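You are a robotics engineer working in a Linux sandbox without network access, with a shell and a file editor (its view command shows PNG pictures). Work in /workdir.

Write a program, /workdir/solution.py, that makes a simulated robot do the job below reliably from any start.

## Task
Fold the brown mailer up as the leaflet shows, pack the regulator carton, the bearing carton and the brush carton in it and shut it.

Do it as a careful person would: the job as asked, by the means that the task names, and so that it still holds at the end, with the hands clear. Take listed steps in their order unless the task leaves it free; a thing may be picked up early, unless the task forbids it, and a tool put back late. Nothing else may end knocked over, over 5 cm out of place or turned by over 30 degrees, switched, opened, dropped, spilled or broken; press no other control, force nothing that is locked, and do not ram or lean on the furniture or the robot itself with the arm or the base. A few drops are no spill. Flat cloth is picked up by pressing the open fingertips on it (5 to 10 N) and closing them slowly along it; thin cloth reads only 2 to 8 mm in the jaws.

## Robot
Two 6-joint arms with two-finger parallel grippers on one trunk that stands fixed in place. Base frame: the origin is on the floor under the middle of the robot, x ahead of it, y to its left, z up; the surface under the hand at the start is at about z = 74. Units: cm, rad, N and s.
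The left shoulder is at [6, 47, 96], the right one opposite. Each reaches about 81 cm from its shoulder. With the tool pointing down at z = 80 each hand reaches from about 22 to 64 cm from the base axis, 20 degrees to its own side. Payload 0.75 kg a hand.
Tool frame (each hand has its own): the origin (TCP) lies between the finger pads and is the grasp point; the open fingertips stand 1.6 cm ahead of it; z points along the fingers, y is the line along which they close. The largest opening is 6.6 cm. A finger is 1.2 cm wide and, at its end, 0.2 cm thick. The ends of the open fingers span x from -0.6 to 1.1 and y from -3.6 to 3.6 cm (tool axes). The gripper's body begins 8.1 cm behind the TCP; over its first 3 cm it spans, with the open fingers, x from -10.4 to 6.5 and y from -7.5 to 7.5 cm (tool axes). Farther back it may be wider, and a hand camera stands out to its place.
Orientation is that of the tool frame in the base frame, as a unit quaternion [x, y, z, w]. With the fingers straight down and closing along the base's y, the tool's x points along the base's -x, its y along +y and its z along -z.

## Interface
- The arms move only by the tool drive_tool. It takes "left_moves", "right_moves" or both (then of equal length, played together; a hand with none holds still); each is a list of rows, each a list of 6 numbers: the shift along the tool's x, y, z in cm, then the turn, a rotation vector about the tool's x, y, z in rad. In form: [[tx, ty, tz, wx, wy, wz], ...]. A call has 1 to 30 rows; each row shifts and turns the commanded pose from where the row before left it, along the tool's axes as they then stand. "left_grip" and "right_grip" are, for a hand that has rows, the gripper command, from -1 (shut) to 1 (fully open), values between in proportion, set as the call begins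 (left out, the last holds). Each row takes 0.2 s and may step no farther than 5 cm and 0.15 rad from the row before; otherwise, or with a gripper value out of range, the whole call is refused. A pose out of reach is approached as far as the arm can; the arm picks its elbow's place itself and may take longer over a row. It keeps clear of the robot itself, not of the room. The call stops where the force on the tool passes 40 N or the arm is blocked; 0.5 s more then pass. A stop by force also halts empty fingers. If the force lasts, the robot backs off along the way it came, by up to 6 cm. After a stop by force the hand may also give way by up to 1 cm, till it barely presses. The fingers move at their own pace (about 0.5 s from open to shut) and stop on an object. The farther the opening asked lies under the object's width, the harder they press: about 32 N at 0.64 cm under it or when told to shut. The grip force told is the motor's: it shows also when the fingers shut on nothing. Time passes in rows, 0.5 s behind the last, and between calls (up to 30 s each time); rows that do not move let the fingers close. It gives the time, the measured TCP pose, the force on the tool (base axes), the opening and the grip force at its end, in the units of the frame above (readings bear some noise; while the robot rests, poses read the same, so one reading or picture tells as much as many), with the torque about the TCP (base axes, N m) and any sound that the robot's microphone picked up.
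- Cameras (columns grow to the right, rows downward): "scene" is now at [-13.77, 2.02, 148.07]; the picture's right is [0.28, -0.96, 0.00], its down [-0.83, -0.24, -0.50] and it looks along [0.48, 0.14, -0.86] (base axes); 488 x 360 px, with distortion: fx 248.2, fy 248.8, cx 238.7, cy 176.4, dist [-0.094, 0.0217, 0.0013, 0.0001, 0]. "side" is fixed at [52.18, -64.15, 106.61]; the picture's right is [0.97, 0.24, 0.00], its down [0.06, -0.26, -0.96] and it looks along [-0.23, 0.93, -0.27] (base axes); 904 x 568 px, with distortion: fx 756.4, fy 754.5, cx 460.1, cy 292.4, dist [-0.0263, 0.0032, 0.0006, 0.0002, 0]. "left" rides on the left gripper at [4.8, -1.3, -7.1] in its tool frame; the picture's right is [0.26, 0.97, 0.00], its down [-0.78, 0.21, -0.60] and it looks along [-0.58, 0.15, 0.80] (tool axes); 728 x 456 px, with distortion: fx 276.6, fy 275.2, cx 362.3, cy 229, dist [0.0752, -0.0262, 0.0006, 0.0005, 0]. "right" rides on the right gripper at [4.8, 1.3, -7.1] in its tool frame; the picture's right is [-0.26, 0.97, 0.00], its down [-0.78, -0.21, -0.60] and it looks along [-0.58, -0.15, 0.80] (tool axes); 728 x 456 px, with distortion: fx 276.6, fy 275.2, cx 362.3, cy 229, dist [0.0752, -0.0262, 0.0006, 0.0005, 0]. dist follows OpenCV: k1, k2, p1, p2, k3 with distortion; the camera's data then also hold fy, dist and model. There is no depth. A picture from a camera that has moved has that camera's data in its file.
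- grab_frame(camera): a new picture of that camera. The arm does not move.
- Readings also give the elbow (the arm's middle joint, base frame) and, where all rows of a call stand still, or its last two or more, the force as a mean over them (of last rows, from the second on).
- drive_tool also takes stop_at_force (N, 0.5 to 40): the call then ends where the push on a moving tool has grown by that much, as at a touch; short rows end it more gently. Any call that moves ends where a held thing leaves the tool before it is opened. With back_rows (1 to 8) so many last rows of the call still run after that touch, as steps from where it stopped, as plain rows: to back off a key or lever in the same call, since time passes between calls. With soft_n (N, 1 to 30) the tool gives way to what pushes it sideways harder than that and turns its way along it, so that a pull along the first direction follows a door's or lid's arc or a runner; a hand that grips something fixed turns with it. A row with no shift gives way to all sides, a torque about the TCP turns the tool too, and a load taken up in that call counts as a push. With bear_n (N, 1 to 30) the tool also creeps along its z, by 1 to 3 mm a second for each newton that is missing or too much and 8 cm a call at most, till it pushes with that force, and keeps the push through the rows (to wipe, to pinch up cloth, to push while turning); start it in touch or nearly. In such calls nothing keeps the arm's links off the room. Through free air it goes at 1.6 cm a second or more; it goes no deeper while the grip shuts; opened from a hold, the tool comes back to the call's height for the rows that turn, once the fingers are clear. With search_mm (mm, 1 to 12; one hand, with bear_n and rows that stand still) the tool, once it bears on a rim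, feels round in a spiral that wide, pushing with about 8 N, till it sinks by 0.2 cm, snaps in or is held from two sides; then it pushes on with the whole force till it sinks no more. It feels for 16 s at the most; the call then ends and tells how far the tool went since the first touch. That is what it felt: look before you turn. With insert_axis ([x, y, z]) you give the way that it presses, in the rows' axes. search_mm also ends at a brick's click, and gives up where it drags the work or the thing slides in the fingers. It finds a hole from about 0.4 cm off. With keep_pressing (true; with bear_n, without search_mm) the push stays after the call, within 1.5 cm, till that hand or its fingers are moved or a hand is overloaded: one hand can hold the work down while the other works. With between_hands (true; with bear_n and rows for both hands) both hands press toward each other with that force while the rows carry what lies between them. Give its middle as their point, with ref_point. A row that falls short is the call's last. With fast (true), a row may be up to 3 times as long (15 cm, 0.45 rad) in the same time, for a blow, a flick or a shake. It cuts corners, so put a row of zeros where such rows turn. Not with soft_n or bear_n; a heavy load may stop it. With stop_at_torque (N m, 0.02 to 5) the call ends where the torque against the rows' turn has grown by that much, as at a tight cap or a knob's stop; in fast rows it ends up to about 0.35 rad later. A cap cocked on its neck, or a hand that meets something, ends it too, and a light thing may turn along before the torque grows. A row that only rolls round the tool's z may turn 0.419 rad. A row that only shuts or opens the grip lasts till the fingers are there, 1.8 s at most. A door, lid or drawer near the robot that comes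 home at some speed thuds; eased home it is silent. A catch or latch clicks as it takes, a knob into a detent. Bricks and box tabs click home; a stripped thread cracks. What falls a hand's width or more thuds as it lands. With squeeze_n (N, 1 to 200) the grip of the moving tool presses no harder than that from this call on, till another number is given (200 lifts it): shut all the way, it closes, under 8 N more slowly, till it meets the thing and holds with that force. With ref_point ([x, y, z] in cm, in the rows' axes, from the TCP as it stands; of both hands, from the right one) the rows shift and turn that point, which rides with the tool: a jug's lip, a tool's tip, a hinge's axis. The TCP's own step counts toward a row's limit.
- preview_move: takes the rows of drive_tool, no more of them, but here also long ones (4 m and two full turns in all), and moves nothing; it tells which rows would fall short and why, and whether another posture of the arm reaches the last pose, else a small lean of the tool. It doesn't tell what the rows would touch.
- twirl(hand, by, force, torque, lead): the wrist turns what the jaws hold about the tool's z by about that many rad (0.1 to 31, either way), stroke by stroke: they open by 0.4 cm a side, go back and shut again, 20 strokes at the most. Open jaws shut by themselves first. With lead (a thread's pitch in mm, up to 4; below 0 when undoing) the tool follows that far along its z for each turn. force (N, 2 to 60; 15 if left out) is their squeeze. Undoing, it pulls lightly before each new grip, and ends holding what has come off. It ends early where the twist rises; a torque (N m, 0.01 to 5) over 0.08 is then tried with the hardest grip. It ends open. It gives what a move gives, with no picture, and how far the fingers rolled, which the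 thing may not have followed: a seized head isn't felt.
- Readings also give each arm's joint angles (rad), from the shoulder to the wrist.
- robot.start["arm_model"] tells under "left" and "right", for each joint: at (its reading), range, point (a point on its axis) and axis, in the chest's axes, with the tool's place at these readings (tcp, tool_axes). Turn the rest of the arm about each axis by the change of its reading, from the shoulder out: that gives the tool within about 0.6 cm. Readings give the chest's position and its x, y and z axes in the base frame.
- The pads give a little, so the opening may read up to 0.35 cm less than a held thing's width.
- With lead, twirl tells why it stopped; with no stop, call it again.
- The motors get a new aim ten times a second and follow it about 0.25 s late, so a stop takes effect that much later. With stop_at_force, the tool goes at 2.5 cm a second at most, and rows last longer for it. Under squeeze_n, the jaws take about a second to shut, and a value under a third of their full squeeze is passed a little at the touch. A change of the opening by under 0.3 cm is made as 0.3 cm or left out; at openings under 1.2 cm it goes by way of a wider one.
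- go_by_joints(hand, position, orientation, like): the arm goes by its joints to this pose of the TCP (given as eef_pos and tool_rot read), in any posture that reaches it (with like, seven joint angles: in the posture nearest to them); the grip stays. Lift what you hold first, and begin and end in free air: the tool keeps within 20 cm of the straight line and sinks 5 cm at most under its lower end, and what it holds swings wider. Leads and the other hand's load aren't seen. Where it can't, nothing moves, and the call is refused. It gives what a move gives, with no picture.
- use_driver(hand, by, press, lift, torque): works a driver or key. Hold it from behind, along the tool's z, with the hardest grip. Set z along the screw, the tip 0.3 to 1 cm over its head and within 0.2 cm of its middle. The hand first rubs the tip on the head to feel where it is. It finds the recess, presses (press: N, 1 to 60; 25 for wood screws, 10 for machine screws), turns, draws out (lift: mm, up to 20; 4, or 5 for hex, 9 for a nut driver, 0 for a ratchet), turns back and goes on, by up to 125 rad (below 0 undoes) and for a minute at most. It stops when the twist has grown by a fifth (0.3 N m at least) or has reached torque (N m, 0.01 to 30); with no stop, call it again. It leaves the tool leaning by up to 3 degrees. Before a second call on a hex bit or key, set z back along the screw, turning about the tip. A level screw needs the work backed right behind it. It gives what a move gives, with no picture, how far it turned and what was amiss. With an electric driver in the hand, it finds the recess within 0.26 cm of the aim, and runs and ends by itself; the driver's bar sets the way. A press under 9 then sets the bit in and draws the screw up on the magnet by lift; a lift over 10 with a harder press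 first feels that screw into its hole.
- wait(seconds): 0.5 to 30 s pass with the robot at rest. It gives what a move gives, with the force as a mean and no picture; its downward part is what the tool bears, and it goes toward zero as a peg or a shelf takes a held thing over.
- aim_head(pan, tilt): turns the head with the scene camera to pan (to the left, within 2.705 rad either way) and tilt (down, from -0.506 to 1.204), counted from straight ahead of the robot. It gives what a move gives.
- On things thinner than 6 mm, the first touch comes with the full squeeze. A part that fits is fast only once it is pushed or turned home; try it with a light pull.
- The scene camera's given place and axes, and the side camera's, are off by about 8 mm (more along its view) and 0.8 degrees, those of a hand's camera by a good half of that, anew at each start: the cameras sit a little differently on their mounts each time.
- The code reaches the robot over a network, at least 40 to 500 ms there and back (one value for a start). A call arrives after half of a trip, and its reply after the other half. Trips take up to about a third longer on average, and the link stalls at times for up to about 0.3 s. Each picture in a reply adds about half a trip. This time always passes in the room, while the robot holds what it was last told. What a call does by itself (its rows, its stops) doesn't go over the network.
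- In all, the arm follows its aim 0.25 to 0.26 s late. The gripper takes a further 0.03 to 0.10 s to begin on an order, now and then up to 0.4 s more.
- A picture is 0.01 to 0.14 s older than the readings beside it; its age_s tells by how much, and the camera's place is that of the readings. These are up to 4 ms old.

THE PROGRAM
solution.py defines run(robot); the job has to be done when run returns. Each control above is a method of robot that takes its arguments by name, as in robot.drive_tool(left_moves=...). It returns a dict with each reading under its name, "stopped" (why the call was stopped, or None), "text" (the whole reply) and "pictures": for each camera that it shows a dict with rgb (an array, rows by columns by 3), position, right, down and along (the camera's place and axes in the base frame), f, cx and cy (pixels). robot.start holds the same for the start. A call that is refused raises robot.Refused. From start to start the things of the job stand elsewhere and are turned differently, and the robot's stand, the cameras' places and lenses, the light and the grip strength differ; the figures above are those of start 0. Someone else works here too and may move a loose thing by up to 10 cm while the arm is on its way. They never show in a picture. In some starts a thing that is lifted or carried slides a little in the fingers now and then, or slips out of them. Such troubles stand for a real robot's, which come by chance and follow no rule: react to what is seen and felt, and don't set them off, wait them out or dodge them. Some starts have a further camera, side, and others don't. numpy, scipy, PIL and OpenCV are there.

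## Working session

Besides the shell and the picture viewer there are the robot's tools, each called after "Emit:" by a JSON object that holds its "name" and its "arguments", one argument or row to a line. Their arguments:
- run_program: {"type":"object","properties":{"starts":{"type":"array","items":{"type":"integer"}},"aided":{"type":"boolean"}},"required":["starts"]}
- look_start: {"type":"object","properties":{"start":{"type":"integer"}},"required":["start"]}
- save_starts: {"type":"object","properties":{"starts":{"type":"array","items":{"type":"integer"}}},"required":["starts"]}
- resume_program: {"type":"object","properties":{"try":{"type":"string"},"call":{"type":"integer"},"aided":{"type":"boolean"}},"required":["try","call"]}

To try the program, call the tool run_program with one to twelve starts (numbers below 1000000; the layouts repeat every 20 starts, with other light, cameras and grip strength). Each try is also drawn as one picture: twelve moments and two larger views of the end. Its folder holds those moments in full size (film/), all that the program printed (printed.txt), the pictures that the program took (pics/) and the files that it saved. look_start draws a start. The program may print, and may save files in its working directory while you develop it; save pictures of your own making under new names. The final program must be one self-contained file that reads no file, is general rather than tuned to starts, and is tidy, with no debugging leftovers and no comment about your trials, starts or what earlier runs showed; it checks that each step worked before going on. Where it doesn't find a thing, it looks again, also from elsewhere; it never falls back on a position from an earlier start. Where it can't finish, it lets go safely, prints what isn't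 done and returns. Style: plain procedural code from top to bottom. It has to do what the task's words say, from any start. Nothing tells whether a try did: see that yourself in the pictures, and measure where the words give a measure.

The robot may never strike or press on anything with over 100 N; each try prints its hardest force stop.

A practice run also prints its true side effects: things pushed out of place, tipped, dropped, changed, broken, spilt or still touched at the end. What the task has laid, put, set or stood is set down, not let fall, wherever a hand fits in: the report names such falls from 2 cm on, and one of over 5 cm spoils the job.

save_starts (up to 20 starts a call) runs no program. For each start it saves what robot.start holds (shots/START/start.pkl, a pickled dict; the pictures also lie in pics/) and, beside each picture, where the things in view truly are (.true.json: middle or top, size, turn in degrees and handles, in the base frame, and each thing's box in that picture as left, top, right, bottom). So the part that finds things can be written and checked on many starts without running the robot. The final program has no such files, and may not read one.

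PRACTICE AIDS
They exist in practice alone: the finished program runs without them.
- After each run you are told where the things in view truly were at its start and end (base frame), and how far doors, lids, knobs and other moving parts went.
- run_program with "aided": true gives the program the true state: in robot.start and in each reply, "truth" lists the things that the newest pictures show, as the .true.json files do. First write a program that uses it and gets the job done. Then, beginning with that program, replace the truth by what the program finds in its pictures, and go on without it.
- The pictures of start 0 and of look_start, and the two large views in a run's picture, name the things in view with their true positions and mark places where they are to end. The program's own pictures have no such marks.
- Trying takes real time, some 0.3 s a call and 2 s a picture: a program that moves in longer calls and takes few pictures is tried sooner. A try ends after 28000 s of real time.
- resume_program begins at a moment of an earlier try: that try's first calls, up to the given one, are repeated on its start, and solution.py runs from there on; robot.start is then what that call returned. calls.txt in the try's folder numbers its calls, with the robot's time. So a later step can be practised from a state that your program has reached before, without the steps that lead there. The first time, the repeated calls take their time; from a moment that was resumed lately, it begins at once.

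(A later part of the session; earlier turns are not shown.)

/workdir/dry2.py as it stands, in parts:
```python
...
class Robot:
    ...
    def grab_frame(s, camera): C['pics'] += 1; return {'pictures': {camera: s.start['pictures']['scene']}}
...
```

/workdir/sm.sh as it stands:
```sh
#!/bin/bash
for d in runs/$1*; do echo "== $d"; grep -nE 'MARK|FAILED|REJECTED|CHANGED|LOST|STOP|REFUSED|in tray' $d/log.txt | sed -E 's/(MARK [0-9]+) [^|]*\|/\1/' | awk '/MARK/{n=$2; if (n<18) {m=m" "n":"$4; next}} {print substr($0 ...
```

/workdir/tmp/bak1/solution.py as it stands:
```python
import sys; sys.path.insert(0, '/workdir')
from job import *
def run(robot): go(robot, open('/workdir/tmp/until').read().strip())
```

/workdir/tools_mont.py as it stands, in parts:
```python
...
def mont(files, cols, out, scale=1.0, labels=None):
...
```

View /workdir/runs/075_start100/film.png

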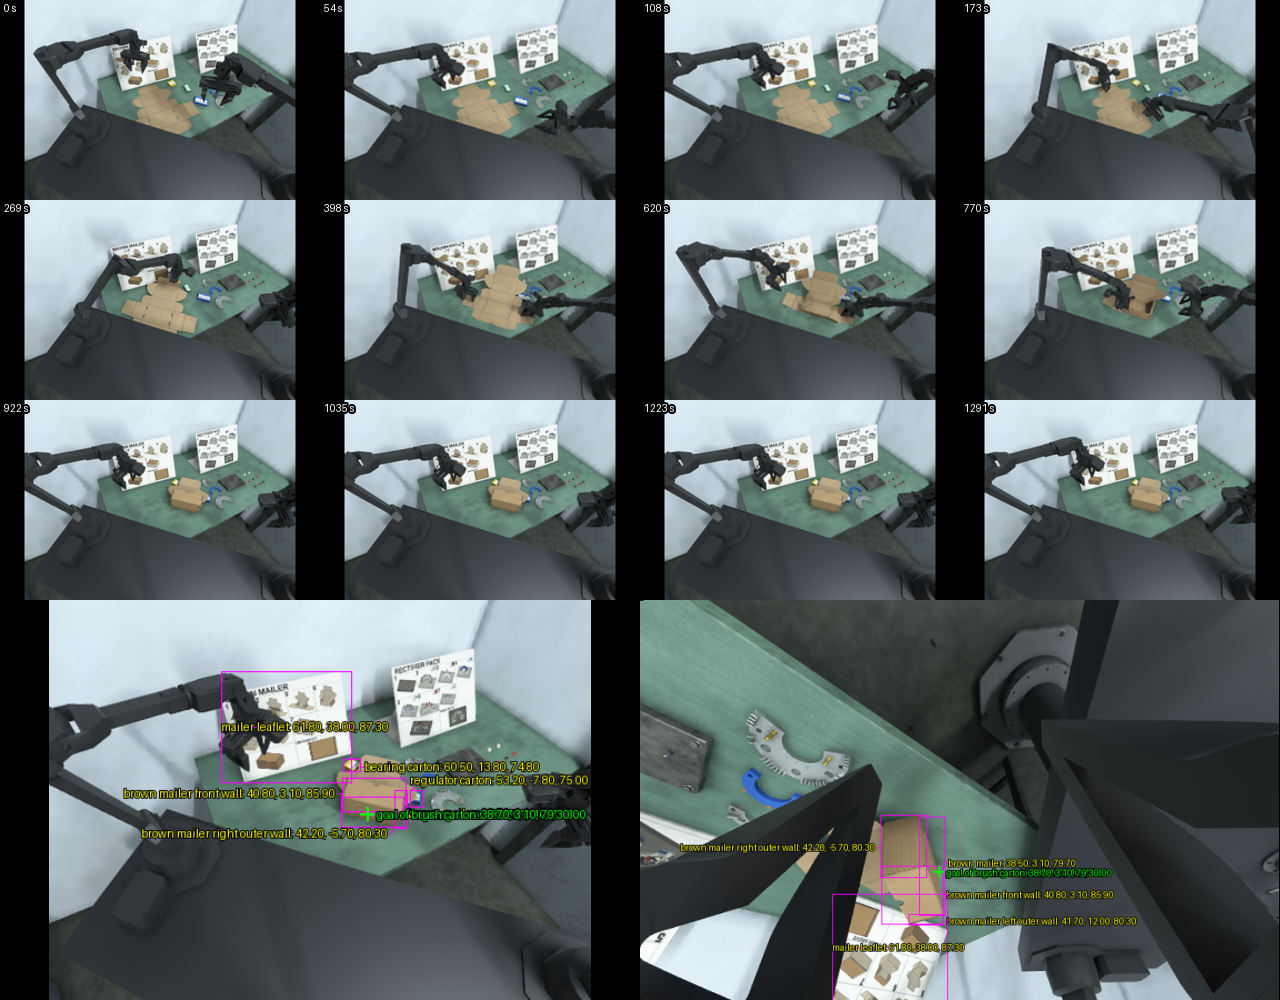

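```bash
cd /workdir && awk '$2>775 && $2<900' runs/075_start100/calls.txt | tr '\n' ';'; echo; ls runs/075_start100/pics | grep png | tr '\n' ' '; cat runs/075_start100/pics/472_left.json | head -c 600; cat tools_mont.py
```

```text
354 777.9 s drive_tool;355 779.8 s drive_tool;356 781.4 s drive_tool;357 783.4 s drive_tool;358 784.8 s drive_tool;359 786.7 s drive_tool;360 793.5 s drive_tool;361 795.5 s drive_tool;362 795.8 s grab_frame;363 801.3 s drive_tool;364 803.1 s drive_tool;365 804.3 s drive_tool;366 808.8 s drive_tool;367 810.6 s drive_tool;368 812.4 s drive_tool;369 815.9 s drive_tool;370 818.0 s drive_tool;371 820.3 s drive_tool;372 825.5 s drive_tool;373 825.7 s grab_frame;374 828.8 s drive_tool;375 832.8 s drive_tool;376 834.4 s drive_tool;377 836.0 s drive_tool;378 837.5 s drive_tool;379 838.6 s drive_tool;380 842.0 s drive_tool;381 845.8 s drive_tool;382 850.3 s drive_tool;383 853.1 s drive_tool;384 855.7 s drive_tool;385 856.9 s drive_tool;386 858.9 s drive_tool;387 860.3 s drive_tool;388 861.8 s drive_tool;389 863.1 s drive_tool;390 864.3 s drive_tool;391 865.7 s drive_tool;392 867.6 s drive_tool;393 868.9 s drive_tool;394 870.5 s drive_tool;395 875.7 s drive_tool;396 875.9 s grab_frame;397 878.2 s drive_tool;398 879.5 s drive_tool;399 882.2 s drive_tool;400 884.2 s drive_tool;401 891.0 s drive_tool;402 893.0 s drive_tool;403 893.2 s grab_frame;404 895.5 s drive_tool;405 895.8 s grab_frame;406 898.5 s drive_tool;
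000_left.png 000_right.png 000_scene.png 000_side.png 006_scene.png 009_left.png 011_left.png 014_left.png 016_left.png 019_left.png 023_right.png 025_right.png 028_right.png 030_right.png 033_right.png 036_scene.png 037_scene.png 038_scene.png 039_scene.png 043_right.png 047_right.png 068_left.png 071_left.png 094_left.png 112_left.png 140_left.png 155_left.png 168_scene.png 170_right.png 196_scene.png 198_left.png 204_right.png 220_right.png 222_right.png 230_left.png 245_left.png 248_left.png 266_left.png 284_left.png 301_left.png 321_left.png 334_left.png 343_right.png 356_right.png 358_right.png 376_right.png 402_right.png 411_left.png 423_left.png 447_left.png 454_right.png 456_left.png 461_right.png 463_right.png 467_scene.png 469_right.png 472_left.png 475_right.png 478_left.png 481_scene.png 483_right.png 485_scene.png 487_right.png 490_left.png 493_right.png 496_left.png 498_scene.png 500_right.png 502_scene.png 504_right.png 507_left.png 510_right.png 513_left.png 515_scene.png 517_right.png 519_scene.png 521_right.png 524_left.png 527_right.png 530_left.png 532_scene.png 534_right.png 536_right.png 539_scene.png 541_right.png 544_left.png 547_right.png 550_left.png 552_scene.png 554_right.png 556_scene.png 558_right.png 561_left.png 564_right.png 567_left.png 569_scene.png {"position": [28.8, 31.65, 97.81], "right": [0.6239, 0.7561, -0.1977], "down": [0.1866, 0.1015, 0.9772], "along": [0.759, -0.6464, -0.0778], "f": 276.6, "cx": 362.3, "cy": 229.0, "fy": 275.2, "dist": [0.0752, -0.0262, 0.0006, 0.0005, 0], "model": "radial", "age_s": 0.02}import sys, cv2, numpy as np
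def mont(files, cols, out, scale=1.0, labels=None):
    ims=[cv2.imread(f) if isinstance(f,str) else f for f in files]
    ims=[cv2.resize(i,None,fx=scale,fy=scale,interpolation=cv2.INTER_AREA if scale<1 else cv2.INTER_CUBIC) for i in ims]
    h=max(i.shape[0] for i in ims); w=max(i.shape[1] for i in ims)
    rows=(len(ims)+cols-1)//cols
    M=np.zeros((rows*h,cols*w,3),np.uint8)
    for k,i in enumerate(ims):
        r,c=divmod(k,cols); M[r*h:r*h+i.shape[0],c*w:c*w+i.shape[1]]=i
        if labels: cv2.putText(M,str(labels[k]),(c*w+4,r*h+18),cv2.FONT_HERSHEY_SIMPLEX,0.6,(0,255,255),2)
    cv2.imwrite(out,M)
```

```bash
cd /workdir && cat > pm.py <<'E'
import sys, glob
from tools_mont import mont
d=glob.glob(f'runs/{sys.argv[1]}*/pics')[0]; names=sys.argv[2].split(',')
fs=[glob.glob(f'{d}/{int(n):03d}_*.png')[0] for n in names]
mont(fs,int(sys.argv[3]),'tmp/a.png',float(sys.argv[4]),[f.split('/')[-1][:-4] for f in fs])
E
python pm.py 075_start100 447,454,456,461,463,467 3 0.7
```

```text
(no output)
```

View /workdir/tmp/a.png

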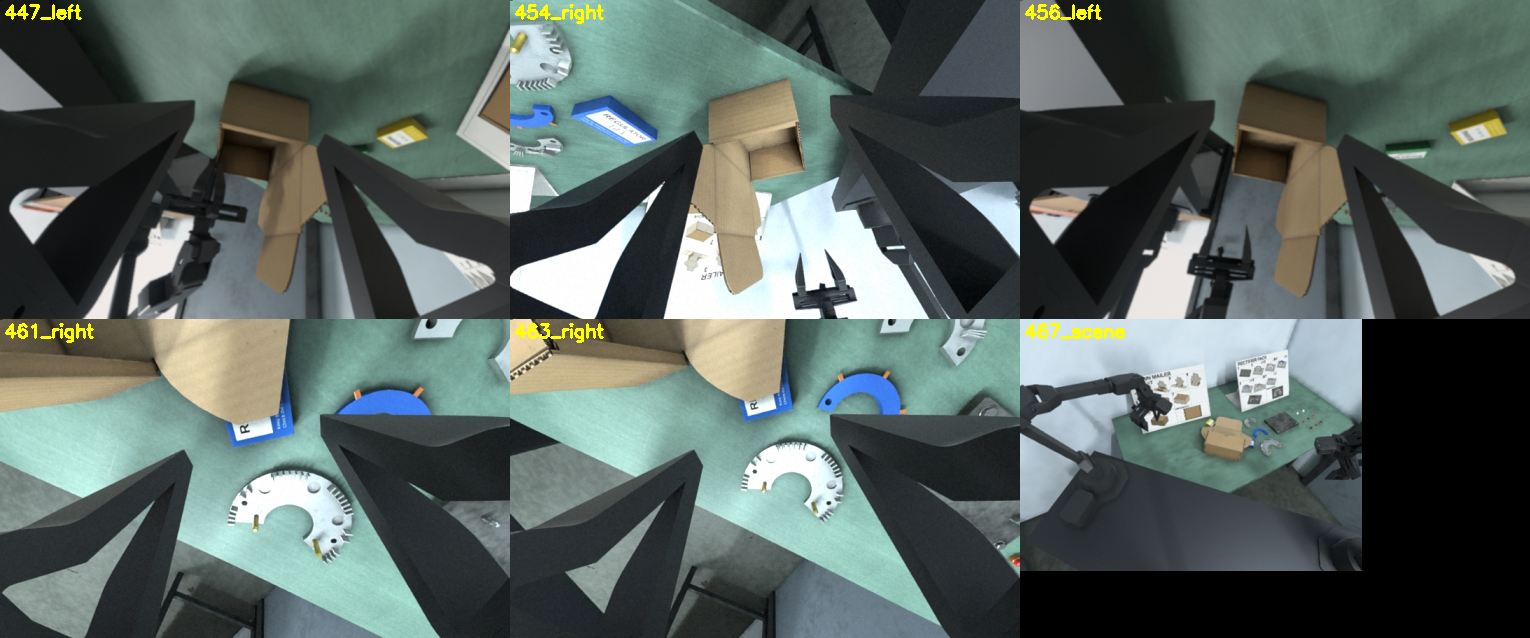

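```bash
cd /workdir && cp tmp/wrapper.py solution.py && cat solution.py && python pm.py 075_start105 $(ls runs/075_start105/pics | grep png | tail -12 | cut -c1-3 | tr '\n' ',' | sed 's/,$//') 4 0.52
```

```text
import sys
sys.path.insert(0, '/workdir')
import devrun
def run(robot):
    devrun.run(robot)
```

View /workdir/tmp/a.png

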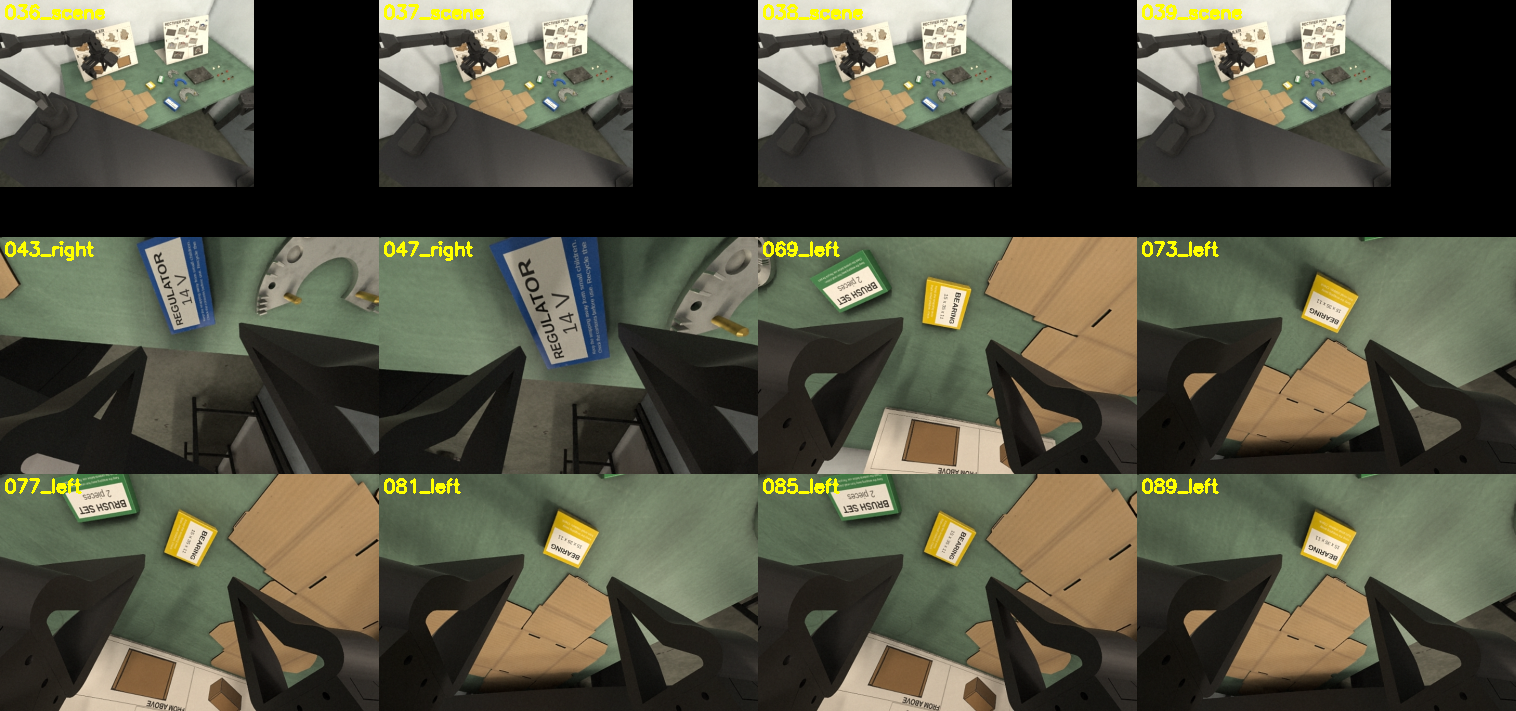

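Emit:
{"name": "run_program", "arguments": {
  "starts": [100,101,105],
  "aided": true
}}

```text
start 100: the program ran to its end; ended at 1099 s after 506 calls; force stops 0; side effects: none; picture: runs/076_start100/film.png
truly, at the start (base frame, cm): brown mailer middle [28.9, 13.6, 74.1], turned -48.0 degrees; regulator carton middle [49.3, -6.3, 75.0], turned 87.0 degrees; brown mailer inside top [29.2, 13.8, 74.3], turned -48.0 degrees; bearing carton middle [58.9, 16.7, 74.8], turned 136.0 degrees; brush carton middle [57.7, 5.0, 74.8], turned -144.0 degrees; brown mailer left lid wing middle [35.5, 33.3, 74.1], turned to 0.0 degrees (shut 90.0, open 0.0); brown mailer lid middle [42.4, 25.6, 74.1], turned to -0.0 degrees (shut 90.0, open 0.0); brown mailer tuck flap middle [48.7, 31.4, 74.1], turned to -0.0 degrees (shut 90.0, open 0.0); brown mailer left back ear middle [28.2, 27.8, 74.1], turned to 0.0 degrees (shut 90.0, open 0.0); mailer leaflet middle [61.8, 38.0, 87.3], turned -51.0 degrees; brown mailer back wall middle [35.7, 19.7, 74.1], turned to -0.0 degrees (shut 90.0, open 0.0); brown mailer right front ear middle [29.6, -0.6, 74.1], turned to -0.0 degrees (shut 90.0, open 0.0); brown mailer right lid wing middle [49.2, 18.0, 74.1], turned to 0.0 degrees (shut 90.0, open 0.0); brown mailer left outer wall middle [20.7, 22.7, 74.1], turned to -0.0 degrees (shut 90.0, open 0.0); brown mailer right wall top middle [39.7, 1.6, 74.1], turned to 0.0 degrees (shut 90.0, open 0.0); brown mailer right outer wall middle [37.2, 4.4, 74.1], turned to -0.0 degrees (shut 90.0, open 0.0)
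truly, at the end (base frame, cm): brown mailer middle [33.9, 1.7, 74.1], turned -89.0 degrees; regulator carton middle [33.8, 3.9, 75.3], turned 3.0 degrees; brown mailer inside top [34.3, 1.7, 74.3], turned -89.0 degrees; bearing carton middle [32.7, 5.6, 77.1], turned 1.0 degrees; brush carton middle [54.6, 8.3, 75.8], turned -143.0 degrees; brown mailer left lid wing middle [39.6, 12.0, 86.5], turned to -1.0 degrees (shut 90.0, open 0.0); brown mailer right lid wing middle [39.8, -8.5, 86.5], turned to 0.1 degrees (shut 90.0, open 0.0); brown mailer left wall top middle [33.8, 10.2, 81.1], turned to 79.9 degrees (shut 90.0, open 0.0); brown mailer left outer wall middle [33.8, 10.5, 77.6], turned to 89.7 degrees (shut 90.0, open 0.0); brown mailer left front ear middle [30.6, 10.2, 77.5], turned to 89.5 degrees (shut 90.0, open 0.0); brown mailer right wall top middle [34.0, -6.8, 81.1], turned to 79.9 degrees (shut 90.0, open 0.0); brown mailer left inner wall middle [33.8, 9.8, 77.8], turned to 99.4 degrees (shut 90.0, open 0.0); brown mailer tuck flap middle [39.1, 1.8, 95.1], turned to 10.0 degrees (shut 90.0, open 0.0); brown mailer left back ear middle [36.9, 10.2, 77.5], turned to 89.5 degrees (shut 90.0, open 0.0); brown mailer right outer wall middle [34.0, -7.2, 77.6], turned to 89.7 degrees (shut 90.0, open 0.0); brown mailer right front ear middle [30.9, -6.9, 77.5], turned to 89.5 degrees (shut 90.0, open 0.0)
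truly, parts that move: brown mailer left lid wing turns from 90 (shut) to 0 (open) degrees: 0 at the start, -1.4 to 1.1 on the way, -1 at the end; brown mailer lid turns from 90 (shut) to 0 (open) degrees: -0 at the start, -0 to 10.8 on the way, 0.4 at the end; brown mailer tuck flap turns from 90 (shut) to 0 (open) degrees: -0 at the start, -13.5 to 83.8 on the way, 10 at the end; brown mailer left back ear turns from 90 (shut) to 0 (open) degrees: 0 at the start, -64.2 to 169.5 on the way, 89.5 at the end; brown mailer back wall turns from 90 (shut) to 0 (open) degrees: -0 at the start, -0.1 to 159.7 on the way, 89.4 at the end; brown mailer right front ear turns from 90 (shut) to 0 (open) degrees: -0 at the start, -19.8 to 152.9 on the way, 89.5 at the end; brown mailer right lid wing turns from 90 (shut) to 0 (open) degrees: 0 at the start, 0 to 0.4 on the way, 0.1 at the end; brown mailer left outer wall turns from 90 (shut) to 0 (open) degrees: -0 at the start, -0.7 to 90.4 on the way, 89.7 at the end

start 101: the program ran to its end; ended at 1175 s after 561 calls; force stops 0; side effects: none; picture: runs/076_start101/film.png
truly, at the start (base frame, cm): brown mailer middle [26.4, 20.6, 74.1], turned -35.0 degrees; regulator carton middle [51.1, 1.4, 75.0], turned -86.0 degrees; brown mailer inside top [26.6, 21.0, 74.3], turned -35.0 degrees; bearing carton middle [33.4, -9.2, 74.8], turned -171.0 degrees; brush carton middle [57.8, 17.3, 74.8], turned -51.0 degrees; brown mailer back wall middle [31.7, 28.1, 74.1], turned to -0.0 degrees (shut 90.0, open 0.0); brown mailer lid middle [36.8, 35.4, 74.1], turned to -0.0 degrees (shut 90.0, open 0.0); brown mailer right lid wing middle [45.2, 29.5, 74.1], turned to 0.0 degrees (shut 90.0,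 open 0.0); brown mailer right back ear middle [40.6, 21.6, 74.1], turned to 0.0 degrees (shut 90.0, open 0.0); brown mailer left lid wing middle [28.4, 41.3, 74.1], turned to 0.0 degrees (shut 90.0, open 0.0); brown mailer left back ear middle [22.6, 34.3, 74.1], turned to 0.0 degrees (shut 90.0, open 0.0); brown mailer tuck flap middle [41.7, 42.4, 74.1], turned to -0.0 degrees (shut 90.0, open 0.0); brown mailer right outer wall middle [36.5, 13.6, 74.1], turned to -0.0 degrees (shut 90.0, open 0.0); brown mailer left outer wall middle [16.3, 27.7, 74.1], turned to -0.0 degrees (shut 90.0, open 0.0); brown mailer right front ear middle [30.3, 7.0, 74.1], turned to -0.0 degrees (shut 90.0, open 0.0); brown mailer right wall top middle [39.6, 11.4, 74.1], turned to 0.0 degrees (shut 90.0, open 0.0)
truly, at the end (base frame, cm): brown mailer middle [34.2, 2.0, 74.1], turned -93.0 degrees; regulator carton middle [34.0, 5.4, 75.3], turned -3.0 degrees; brown mailer inside top [34.6, 2.0, 74.3], turned -93.0 degrees; bearing carton middle [33.0, 6.0, 77.1], turned -2.0 degrees; brush carton middle [32.9, -1.2, 75.1], turned -4.0 degrees; brown mailer left wall top middle [34.6, 10.5, 81.1], turned to 79.9 degrees (shut 90.0, open 0.0); brown mailer right wall top middle [33.7, -6.5, 81.0], turned to 92.1 degrees (shut 90.0, open 0.0); brown mailer left outer wall middle [34.6, 10.8, 77.6], turned to 89.7 degrees (shut 90.0, open 0.0); brown mailer right front ear middle [30.5, -6.3, 77.5], turned to 89.5 degrees (shut 90.0, open 0.0); brown mailer left front ear middle [31.4, 10.7, 77.5], turned to 89.5 degrees (shut 90.0, open 0.0); brown mailer right outer wall middle [33.7, -6.9, 77.6], turned to 89.6 degrees (shut 90.0, open 0.0); brown mailer left inner wall middle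 [34.6, 10.1, 77.8], turned to 99.4 degrees (shut 90.0, open 0.0); brown mailer left lid wing middle [34.7, 9.6, 78.3], turned to 90.9 degrees (shut 90.0, open 0.0); brown mailer right lid wing middle [33.9, -5.8, 78.3], turned to 89.2 degrees (shut 90.0, open 0.0); brown mailer right inner wall middle [33.7, -6.1, 77.6], turned to 87.3 degrees (shut 90.0, open 0.0); brown mailer left back ear middle [37.7, 10.3, 77.4], turned to 89.5 degrees (shut 90.0, open 0.0)
truly, parts that move: brown mailer back wall turns from 90 (shut) to 0 (open) degrees: -0 at the start, -0.1 to 155.7 on the way, 89.5 at the end; brown mailer lid turns from 90 (shut) to 0 (open) degrees: -0 at the start, -1.5 to 91.5 on the way, 91.5 at the end; brown mailer right lid wing turns from 90 (shut) to 0 (open) degrees: 0 at the start, 0 to 171.2 on the way, 89.2 at the end; brown mailer right back ear turns from 90 (shut) to 0 (open) degrees: 0 at the start, -50.7 to 154.6 on the way, 89.5 at the end; brown mailer left lid wing turns from 90 (shut) to 0 (open) degrees: 0 at the start, -13.7 to 172 on the way, 90.9 at the end; brown mailer left back ear turns from 90 (shut) to 0 (open) degrees: 0 at the start, -50.7 to 169.8 on the way, 89.5 at the end; brown mailer tuck flap turns from 90 (shut) to 0 (open) degrees: -0 at the start, -15.6 to 117.8 on the way, 88.1 at the end; brown mailer right outer wall turns from 90 (shut) to 0 (open) degrees: -0 at the start, -1.1 to 90.5 on the way, 89.6 at the end

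start 105: the program ran to its end; ended at 198 s after 72 calls; force stops 0; side effects: none; picture: runs/076_start105/film.png
truly, at the start (base frame, cm): brown mailer middle [26.2, 22.2, 74.1], turned -41.0 degrees; regulator carton middle [42.6, -5.6, 75.0], turned 65.0 degrees; brown mailer inside top [26.4, 22.5, 74.3], turned -41.0 degrees; bearing carton middle [51.6, 10.5, 74.8], turned 58.0 degrees; brush carton middle [59.7, 5.3, 74.8], turned 2.0 degrees; brown mailer back wall middle [32.1, 29.2, 74.1], turned to -0.0 degrees (shut 90.0, open 0.0); brown mailer right front ear middle [28.7, 8.3, 74.1], turned to -0.0 degrees (shut 90.0, open 0.0); brown mailer right back ear middle [40.4, 21.9, 74.1], turned to 0.0 degrees (shut 90.0, open 0.0); brown mailer right outer wall middle [35.5, 14.2, 74.1], turned to -0.0 degrees (shut 90.0, open 0.0); brown mailer lid middle [37.9, 35.9, 74.1], turned to -0.0 degrees (shut 90.0, open 0.0); brown mailer right lid wing middle [45.7, 29.2, 74.1], turned to 0.0 degrees (shut 90.0, open 0.0); brown mailer right wall top middle [38.4, 11.8, 74.1], turned to 0.0 degrees (shut 90.0, open 0.0); brown mailer right inner wall middle [41.2, 9.3, 74.1], turned to 0.0 degrees (shut 90.0, open 0.0); brown mailer left back ear middle [23.6, 36.2, 74.1], turned to 0.0 degrees (shut 90.0, open 0.0); brown mailer front wall middle [20.3, 15.4, 74.1], turned to 0.0 degrees (shut 90.0, open 0.0); brown mailer left outer wall middle [16.8, 30.2, 74.1], turned to -0.0 degrees (shut 90.0, open 0.0)
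truly, at the end (base frame, cm): brown mailer middle [26.2, 22.2, 74.1], turned -41.0 degrees; regulator carton middle [49.1, -19.9, 75.0], turned -112.0 degrees; brown mailer inside top [26.4, 22.5, 74.3], turned -41.0 degrees; bearing carton middle [51.6, 10.5, 74.8], turned 58.0 degrees; brush carton middle [59.7, 5.3, 74.8], turned 2.0 degrees; brown mailer right inner wall middle [41.2, 9.3, 74.1], turned to 0.0 degrees (shut 90.0, open 0.0); brown mailer right wall top middle [38.4, 11.8, 74.1], turned to 0.0 degrees (shut 90.0, open 0.0); brown mailer right back ear middle [40.4, 21.9, 74.1], turned to 0.0 degrees (shut 90.0, open 0.0); brown mailer right outer wall middle [35.5, 14.2, 74.1], turned to -0.0 degrees (shut 90.0, open 0.0); brown mailer right lid wing middle [45.7, 29.2, 74.1], turned to 0.0 degrees (shut 90.0, open 0.0); lead frame middle [63.2, -6.9, 74.4], turned -53.0 degrees; small heat sink middle [69.5, -0.9, 74.7], turned -35.0 degrees; brown mailer right front ear middle [28.7, 8.3, 74.1], turned to -0.0 degrees (shut 90.0, open 0.0); large heat sink middle [54.8, -13.5, 75.4], turned -39.0 degrees; brown mailer back wall middle [32.1, 29.2, 74.1], turned to -0.0 degrees (shut 90.0, open 0.0); brown mailer lid middle [37.9, 35.9, 74.1], turned to -0.0 degrees (shut 90.0, open 0.0)
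truly, parts that move: brown mailer back wall turns from 90 (shut) to 0 (open) degrees: -0 at the start, -0 to -0 on the way, -0 at the end; brown mailer right front ear turns from 90 (shut) to 0 (open) degrees: -0 at the start, -0 to -0 on the way, -0 at the end; brown mailer right back ear turns from 90 (shut) to 0 (open) degrees: 0 at the start, 0 to 0 on the way, 0 at the end; brown mailer right outer wall turns from 90 (shut) to 0 (open) degrees: -0 at the start, -0 to -0 on the way, -0 at the end; brown mailer lid turns from 90 (shut) to 0 (open) degrees: -0 at the start, -0 to -0 on the way, -0 at the end; brown mailer right lid wing turns from 90 (shut) to 0 (open) degrees: 0 at the start, 0 to 0 on the way, 0 at the end; brown mailer right wall top turns from 90 (shut) to 0 (open) degrees: 0 at the start, 0 to 0 on the way, 0 at the end; brown mailer right inner wall turns from 90 (shut) to 0 (open) degrees: 0 at the start, 0 to 0 on the way, 0 at the end
```

```bash
cd /workdir && ./sm.sh 076 | cut -c1-220; echo; grep -n "MARK 12" runs/076_start100/log.txt | cut -c1-60; awk '/MARK 12/{f=1} f' runs/076_start100/log.txt | cut -c1-170 | awk 'NR<=8 || /MARK 14/{g=g||/MARK 14/; print; next} g' | head -90
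```

```text
== runs/076_start100
451: view 49 in tray regulator 17.74 
478: view 54 in tray bearing 10.02 
513:FAILED [('<lambda>', 2078), ('pack', 1234), ('approach', 1073), ('seek', 939)] Stuck('the brush carton is not to be seen')
marks 1:26 2:50 3:150 4:176 5:256 6:272 7:291 8:303 9:323 10:364 11:407 12:418 13:446 14:472
== runs/076_start101
424: view 52 in tray regulator 19.96 
451: view 57 in tray bearing 11.27 
471:CARTON LOST
472: view 61 in tray brush 0.0 
499: view 66 in tray brush 3.03 
545:526 dip_lid:1942 r [4.3 -6.9 11.1] e [-0.2 0.4 0.9] F [2 -1 4] w 0.19 l=61 right hand out of reach, approached as far as the arm can: row 17 (row 17: the arm would meet the robot's body; short by 0.3 cm an STOP
582:MARK 18 call 561 t 1174.3 @34.2,2.0,74.1 -93/0 bw=90 l=92 rlw=89 rbe=90 llw=91 lbe=90 tf=88 row=90 low=90 rfe=90 rwt=92 lwt=80 liw=99 lfe=90 riw=87 fw=89 
marks 1:26 2:85 3:115 4:141 5:205 6:220 7:239 8:251 9:271 10:330 11:374 12:385 13:417 14:439 15:485 16:497 17:525
== runs/076_start105
64:FAILED [('clear_bench', 1207), ('<genexpr>', 1207), ('shift_carton', 1158), ('approach', 1080)] Stuck('there is no steady view of the bearing carton')
marks 1:26
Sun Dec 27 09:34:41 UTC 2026

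428:MARK 12 bring the tray to the packing place | call 418 t
MARK 12 bring the tray to the packing place | call 418 t 893.4 @33.9,1.7,74.1 -89/0 tf=10 lbe=90 bw=89 rfe=90 low=90 rwt=80 row=90 lwt=80 liw=99 lfe=90 rbe=90 riw=99 fw=9
419 travel:818 l [-31. -3.4 22.1] e [-0. -0.3 0.1] F [1 0 -3] w 6.57 
421 travel:818 r [13.2 19.4 8.6] e [-0. 0.1 -0.1] F [4 -5 0] w 6.61 
 view 47 approach:1067 right regulator 0.78 [53.04 -7.75 88.32] true ([53.2, -7.7, 75.0], 88.0)
 pick regulator hand=right lean=12 mount=1 tilt=0 None
423 lower_onto:1090 r [11.8 19.4 4.2] e [-0.2 0.1 -0.] F [4 -6 1] w 6.61 
424 lower_onto:1090 r [11.8 19.2 2.7] e [-0.1 -0.1 -0.1] F [0 0 1] w 6.61 
 view 48 lower_onto:1091 right regulator 0.71 [53.09 -7.7 88.36] true ([53.2, -7.7, 75.0], 88.0)
MARK 14 pack the bearing carton | call 472 t 1010.3 @33.9,1.7,74.1 -89/0 tf=10 lbe=90 bw=89 rfe=90 low=90 rwt=80 row=90 lwt=80 liw=99 lfe=90 rbe=90 riw=99 fw=90 
473 travel:818 l [-3.8 22.7 8.9] e [-0.2 -0.1 -0.4] F [0 1 2] w 6.54 
 view 56 approach:1067 left brush 0.76 [57.58 5.05 216.21] true ([57.7, 5.0, 74.8], -144.0)
475 lower_onto:1090 l [-2.2 24.6 5.3] e [-0.1 -0.2 -0.1] F [-6 -7 1] w 0.0 
476 lower_onto:1090 l [-2.3 25. 3.8] e [-0.1 0.2 -0.1] F [-1 1 1] w 0.0 
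 view 57 lower_onto:1091 left brush 0.71 [57.56 5.03 216.22] true ([57.7, 5.0, 74.8], -144.0)
478 lower_onto:1095 l [-2.3 24.8 2.5] e [-0.1 -0.1 -0.3] F [-4 -4 1] w 0.0 
479 lower_onto:1095 l [-2.2 24.8 2.] e [-0. 0. 0.1] F [-4 -5 4] w 0.0 
480 rake:1143 l [-2.1 24.9 2.] e [0.1 0.1 0.4] F [-4 -4 11] w 0.0 
481 rake:1144 l [-2.1 24.9 2.] e [0. 0. 0.] F [-4 -4 7] w 0.0 
482 rake:1147 l [-7.8 18.1 0.3] e [-0.6 -0.5 -1.7] F [4 6 -2] w 0.0 bru[54.6, 8.3, 75.8]-143/90 
483 rake:1149 l [-7.8 17.9 2.9] e [0. -0.2 -0.4] F [2 3 -3] w 0.0 
484 rake:1150 l [-8.7 16.9 9.] e [0.2 0. -0.1] F [4 5 -2] w 6.61 
 view 58 rake:1151 left brush 0.37 [54.73 8.12 37.07] true ([54.6, 8.3, 75.8], -143.0)
486 travel:818 l [-8.4 18.7 9.2] e [-0.1 0.1 0.5] F [-6 -8 0] w 6.61 
 view 59 approach:1067 left brush -1.0 False true ([54.6, 8.3, 75.8], -143.0)
488 travel:818 l [-30.6 -3.7 22.] e [0.2 -0.3 -0.] F [2 3 0] w 6.61 
 view 60 seek:930 scene brush -1.0 False true ([54.6, 8.3, 75.8], -143.0)
490 seek:933 r [27.2 2.5 22.2] e [0. 0. 0.2] F [-2 3 1] w 6.57 
 view 61 seek:934 right brush 0.34 [55.89 10.57 55.07] true ([54.6, 8.3, 75.8], -143.0)
492 seek:935 r [35.1 -3.6 22.] e [-0.1 -0.1 -0.] F [1 -3 -2] w 6.57 
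493 seek:933 l [-22.7 2.7 22.1] e [0.1 0.1 0.1] F [1 3 0] w 6.61 
 view 62 seek:934 left brush 0.39 [54.94 7.7 38.78] true ([54.6, 8.3, 75.8], -143.0)
495 seek:935 l [-30.9 -3.4 21.9] e [-0.1 -0. -0.1] F [-1 -3 -2] w 6.61 
496 seek:933 r [27.4 2.4 22.1] e [0.1 -0. 0.1] F [-2 2 0] w 6.57 
 view 63 seek:934 right brush -1.0 False true ([54.6, 8.3, 75.8], -143.0)
498 seek:935 r [35. -3.7 21.9] e [-0.2 -0.1 -0.1] F [1 -2 -2] w 6.57 
499 seek:933 l [-22.8 2.4 22.1] e [0. -0.1 0.1] F [3 2 0] w 6.61 
 view 64 seek:934 left brush 0.29 [55.24 8.01 38.86] true ([54.6, 8.3, 75.8], -143.0)
501 seek:935 l [-30.6 -3.4 21.9] e [0.1 -0. -0.1] F [-1 -3 -1] w 6.61 
 view 65 seek:937 scene brush -1.0 False true ([54.6, 8.3, 75.8], -143.0)
FAILED [('<lambda>', 2078), ('pack', 1234), ('approach', 1073), ('seek', 939)] Stuck('the brush carton is not to be seen')
503 let_go:2057 l [-30.6 -3.4 21.9] e [0. 0. -0.] F [-1 -2 -1] w 6.61 
504 let_go:2058 l [-30.8 -3.5 24.8] e [-0.2 -0.1 -0.1] F [0 0 -2] w 6.61 
505 let_go:2057 r [34.8 -3.6 22.1] e [-0.1 -0.1 0.] F [2 -1 -1] w 6.57 
506 let_go:2058 r [34.9 -3.5 25.1] e [0.1 0. 0.] F [0 0 -2] w 6.57 
```

```bash
cd /workdir && tail -32 runs/076_start105/log.txt | cut -c1-170; echo; ls runs/075_start101/pics | grep png | tail -45 | tr '\n' ' '
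```

```text
35 lower_onto:1090 r [31.2 -12.6 2.4] e [0. -0.4 -0.2] F [0 -4 2] w 6.6 
 view 17 lower_onto:1091 right regulator 0.68 [42.61 -5.75 64.46] true ([42.6, -5.6, 75.0], 65.0)
37 lower_onto:1095 r [31.2 -12.3 1.4] e [-0. -0. -0.2] F [0 -4 0] w 6.6 
38 lower_onto:1095 r [31.2 -12.4 0.6] e [0. -0.2 -0.1] F [0 -5 2] w 6.6 
39 pick:1103 r [31.2 -12. 0.9] e [0. 0.4 0.3] F [-1 -5 1] w 5.13 
40 pick:1105 r [31.2 -12.1 4.9] e [-0.1 0.1 -0.3] F [0 3 -3] w 5.13 reg[42.7, -5.4, 79.3]65/1 
42 travel:818 r [44. -14.9 5.1] e [-0.2 -0.1 -0.4] F [1 6 -2] w 5.13 reg[48.9, -19.8, 79.3]-111/2 
43 put:1117 r [44.1 -15.1 5.1] e [-0.1 -0.3 -0.4] F [0 0 -4] w 5.13 
44 put:1122 r [44.3 -14.7 5.] e [0. 0.2 0.7] F [0 -2 1] w 5.13 
45 put:1122 r [44.4 -14.6 2.7] e [0.2 0.2 0.3] F [0 -1 1] w 5.13 reg[49.4, -19.8, 76.9]-111/1 
46 put:1122 r [44.4 -14.7 1.7] e [0.1 0.1 0.2] F [0 0 1] w 5.13 reg[49.3, -19.9, 76.0]-112/1 
47 put:1122 r [44.4 -14.8 0.8] e [0.1 0. 0.1] F [0 -1 3] w 5.13 reg[49.2, -19.9, 75.1]-112/1 
48 put:1130 r [44.1 -15. 2.4] e [-0.1 -0.2 -0.5] F [1 1 -3] w 5.82 
49 put:1132 r [44.1 -14.9 5.1] e [-0.1 -0.1 -0.4] F [0 1 -3] w 5.82 
50 travel:818 r [38.8 -39.1 22.1] e [-0.5 -0.1 0.1] F [1 4 0] w 6.6 
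52 travel:818 l [26.9 8.3 8.3] e [-0. 0.3 -0.4] F [-9 -1 -1] w 6.6 
 view 18 approach:1067 left bearing 0.86 [51.94 10.22 57.8] true ([51.6, 10.5, 74.8], 58.0)
55 travel:818 l [26.5 7.7 7.8] e [-0.2 -0. -0.9] F [6 1 0] w 6.6 
 view 19 approach:1067 left bearing 0.85 [51.85 10.22 57.59] true ([51.6, 10.5, 74.8], 58.0)
58 travel:818 l [27. 8.2 9.] e [0.1 0. 0.3] F [-1 -1 0] w 6.6 
 view 20 approach:1067 left bearing 0.85 [51.92 10.22 57.32] true ([51.6, 10.5, 74.8], 58.0)
61 travel:818 l [26.5 7.7 8.] e [-0.2 -0. -0.7] F [11 0 0] w 6.6 
 view 21 approach:1067 left bearing 0.84 [51.88 10.23 57.69] true ([51.6, 10.5, 74.8], 58.0)
64 travel:818 l [27. 8.3 9.1] e [0.1 0.1 0.5] F [-8 0 -1] w 6.6 
 view 22 approach:1067 left bearing 0.85 [51.95 10.19 57.9] true ([51.6, 10.5, 74.8], 58.0)
67 travel:818 l [26.5 7.7 8.1] e [-0.2 -0. -0.6] F [5 0 -2] w 6.6 
 view 23 approach:1067 left bearing 0.84 [51.87 10.23 57.72] true ([51.6, 10.5, 74.8], 58.0)
FAILED [('clear_bench', 1207), ('<genexpr>', 1207), ('shift_carton', 1158), ('approach', 1080)] Stuck('there is no steady view of the bearing carton')
69 let_go:2057 l [26.6 7.7 8.2] e [0. -0. 0.1] F [7 1 -1] w 6.6 
70 let_go:2058 l [26.6 7.6 11.9] e [-0. -0. -0.1] F [1 0 -2] w 6.6 
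71 let_go:2057 r [38.7 -39.3 22.2] e [-0. 0. -0.] F [2 3 0] w 6.6 
72 let_go:2058 r [38.7 -39.4 25.3] e [-0.1 -0.1 0.1] F [1 0 -2] w 6.6 

236_scene.png 238_left.png 244_right.png 261_right.png 263_right.png 271_left.png 286_left.png 288_left.png 305_left.png 322_left.png 342_left.png 355_left.png 364_right.png 377_right.png 379_right.png 397_right.png 422_right.png 432_left.png 444_left.png 468_left.png 475_right.png 477_left.png 481_left.png 485_left.png 503_left.png 506_left.png 510_right.png 513_right.png 527_right.png 530_right.png 534_left.png 537_left.png 540_left.png 556_left.png 559_left.png 562_right.png 565_left.png 583_scene.png 600_scene.png 606_right.png 609_left.png 637_right.png 644_right.png 651_right.png 658_right.png 
```

```bash
cd /workdir && python pm.py 075_start101 477,481,485,503,506,527,530,556,559 3 0.62; awk '$2>880 && $2<935' runs/075_start100/calls.txt | tr '\n' ';'
```

```text
399 882.2 s drive_tool;400 884.2 s drive_tool;401 891.0 s drive_tool;402 893.0 s drive_tool;403 893.2 s grab_frame;404 895.5 s drive_tool;405 895.8 s grab_frame;406 898.5 s drive_tool;407 905.3 s drive_tool;408 908.1 s drive_tool;409 908.3 s grab_frame;410 910.5 s drive_tool;411 910.8 s grab_frame;412 912.7 s drive_tool;413 919.5 s drive_tool;414 922.1 s drive_tool;415 922.3 s grab_frame;416 927.7 s drive_tool;417 928.0 s grab_frame;418 934.0 s drive_tool;
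```

View /workdir/tmp/a.png

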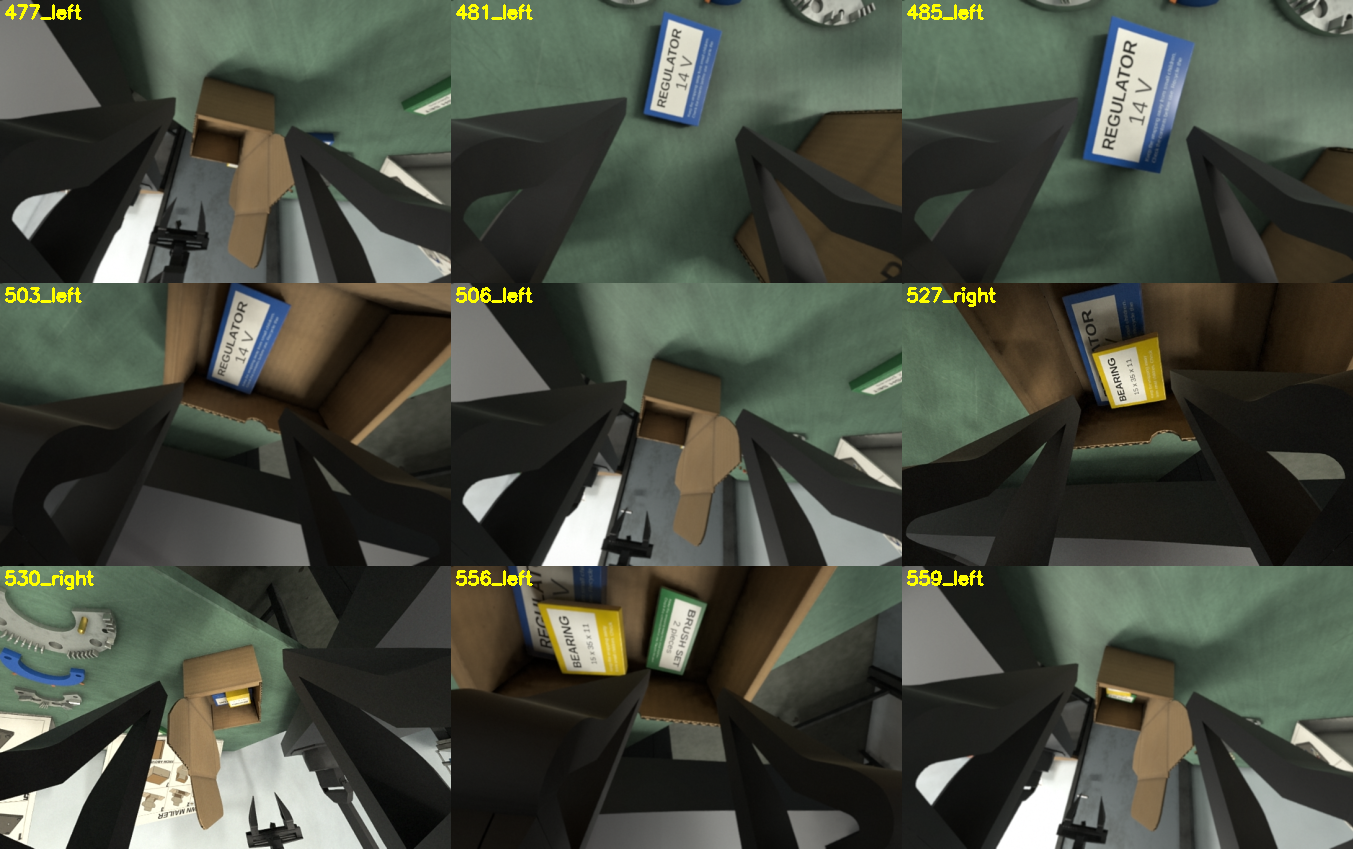

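```bash
cd /workdir && cat > solution.py <<'E'
def run(robot):
    r = robot.start
    print(r['time'], *[(h, r[h + '_eef_pos'], r[h + '_tool_rot'], r[h + '_grip_width'], r[h + '_contact_force'], r[h + '_joint angles']) for h in ('left', 'right')], sep='\n')
    for cam in ('scene', 'left', 'right'):
        g = robot.grab_frame(camera=cam)
        print(cam, [(t['name'], t['centre'], t['yaw'], t.get('tilt')) for t in g['truth'] if t['name'] == 'brown mailer' or t['name'].endswith('carton')])
E
grep -n grab runs/075_start101/calls.txt | sed -n 48,62p | tr '\n' ';'; echo; awk '$1>=412 && $1<=445' runs/075_start101/calls.txt | tr '\n' ';'
```

```text
426:426 849.3 s grab_frame;428:428 851.6 s grab_frame;432:432 864.9 s grab_frame;435:435 868.3 s grab_frame;453:453 904.5 s grab_frame;456:456 912.5 s grab_frame;459:459 920.2 s grab_frame;462:462 923.8 s grab_frame;476:476 949.5 s grab_frame;479:479 957.5 s grab_frame;483:483 963.3 s grab_frame;485:485 968.1 s grab_frame;488:488 971.8 s grab_frame;504:504 997.6 s grab_frame;507:507 1005.6 s grab_frame;
412 821.2 s drive_tool;413 822.2 s drive_tool;414 823.5 s drive_tool;415 825.2 s drive_tool;416 826.5 s drive_tool;417 827.9 s drive_tool;418 833.0 s drive_tool;419 833.1 s grab_frame;420 835.2 s drive_tool;421 836.3 s drive_tool;422 838.8 s drive_tool;423 840.6 s drive_tool;424 847.3 s drive_tool;425 849.1 s drive_tool;426 849.3 s grab_frame;427 851.4 s drive_tool;428 851.6 s grab_frame;429 853.9 s drive_tool;430 860.5 s drive_tool;431 864.8 s drive_tool;432 864.9 s grab_frame;433 867.1 s drive_tool;434 868.2 s drive_tool;435 868.3 s grab_frame;436 869.9 s drive_tool;437 870.8 s drive_tool;438 872.6 s drive_tool;439 874.0 s drive_tool;440 880.8 s drive_tool;441 887.4 s drive_tool;442 890.1 s drive_tool;443 892.9 s drive_tool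;444 894.0 s drive_tool;445 895.2 s drive_tool;
```

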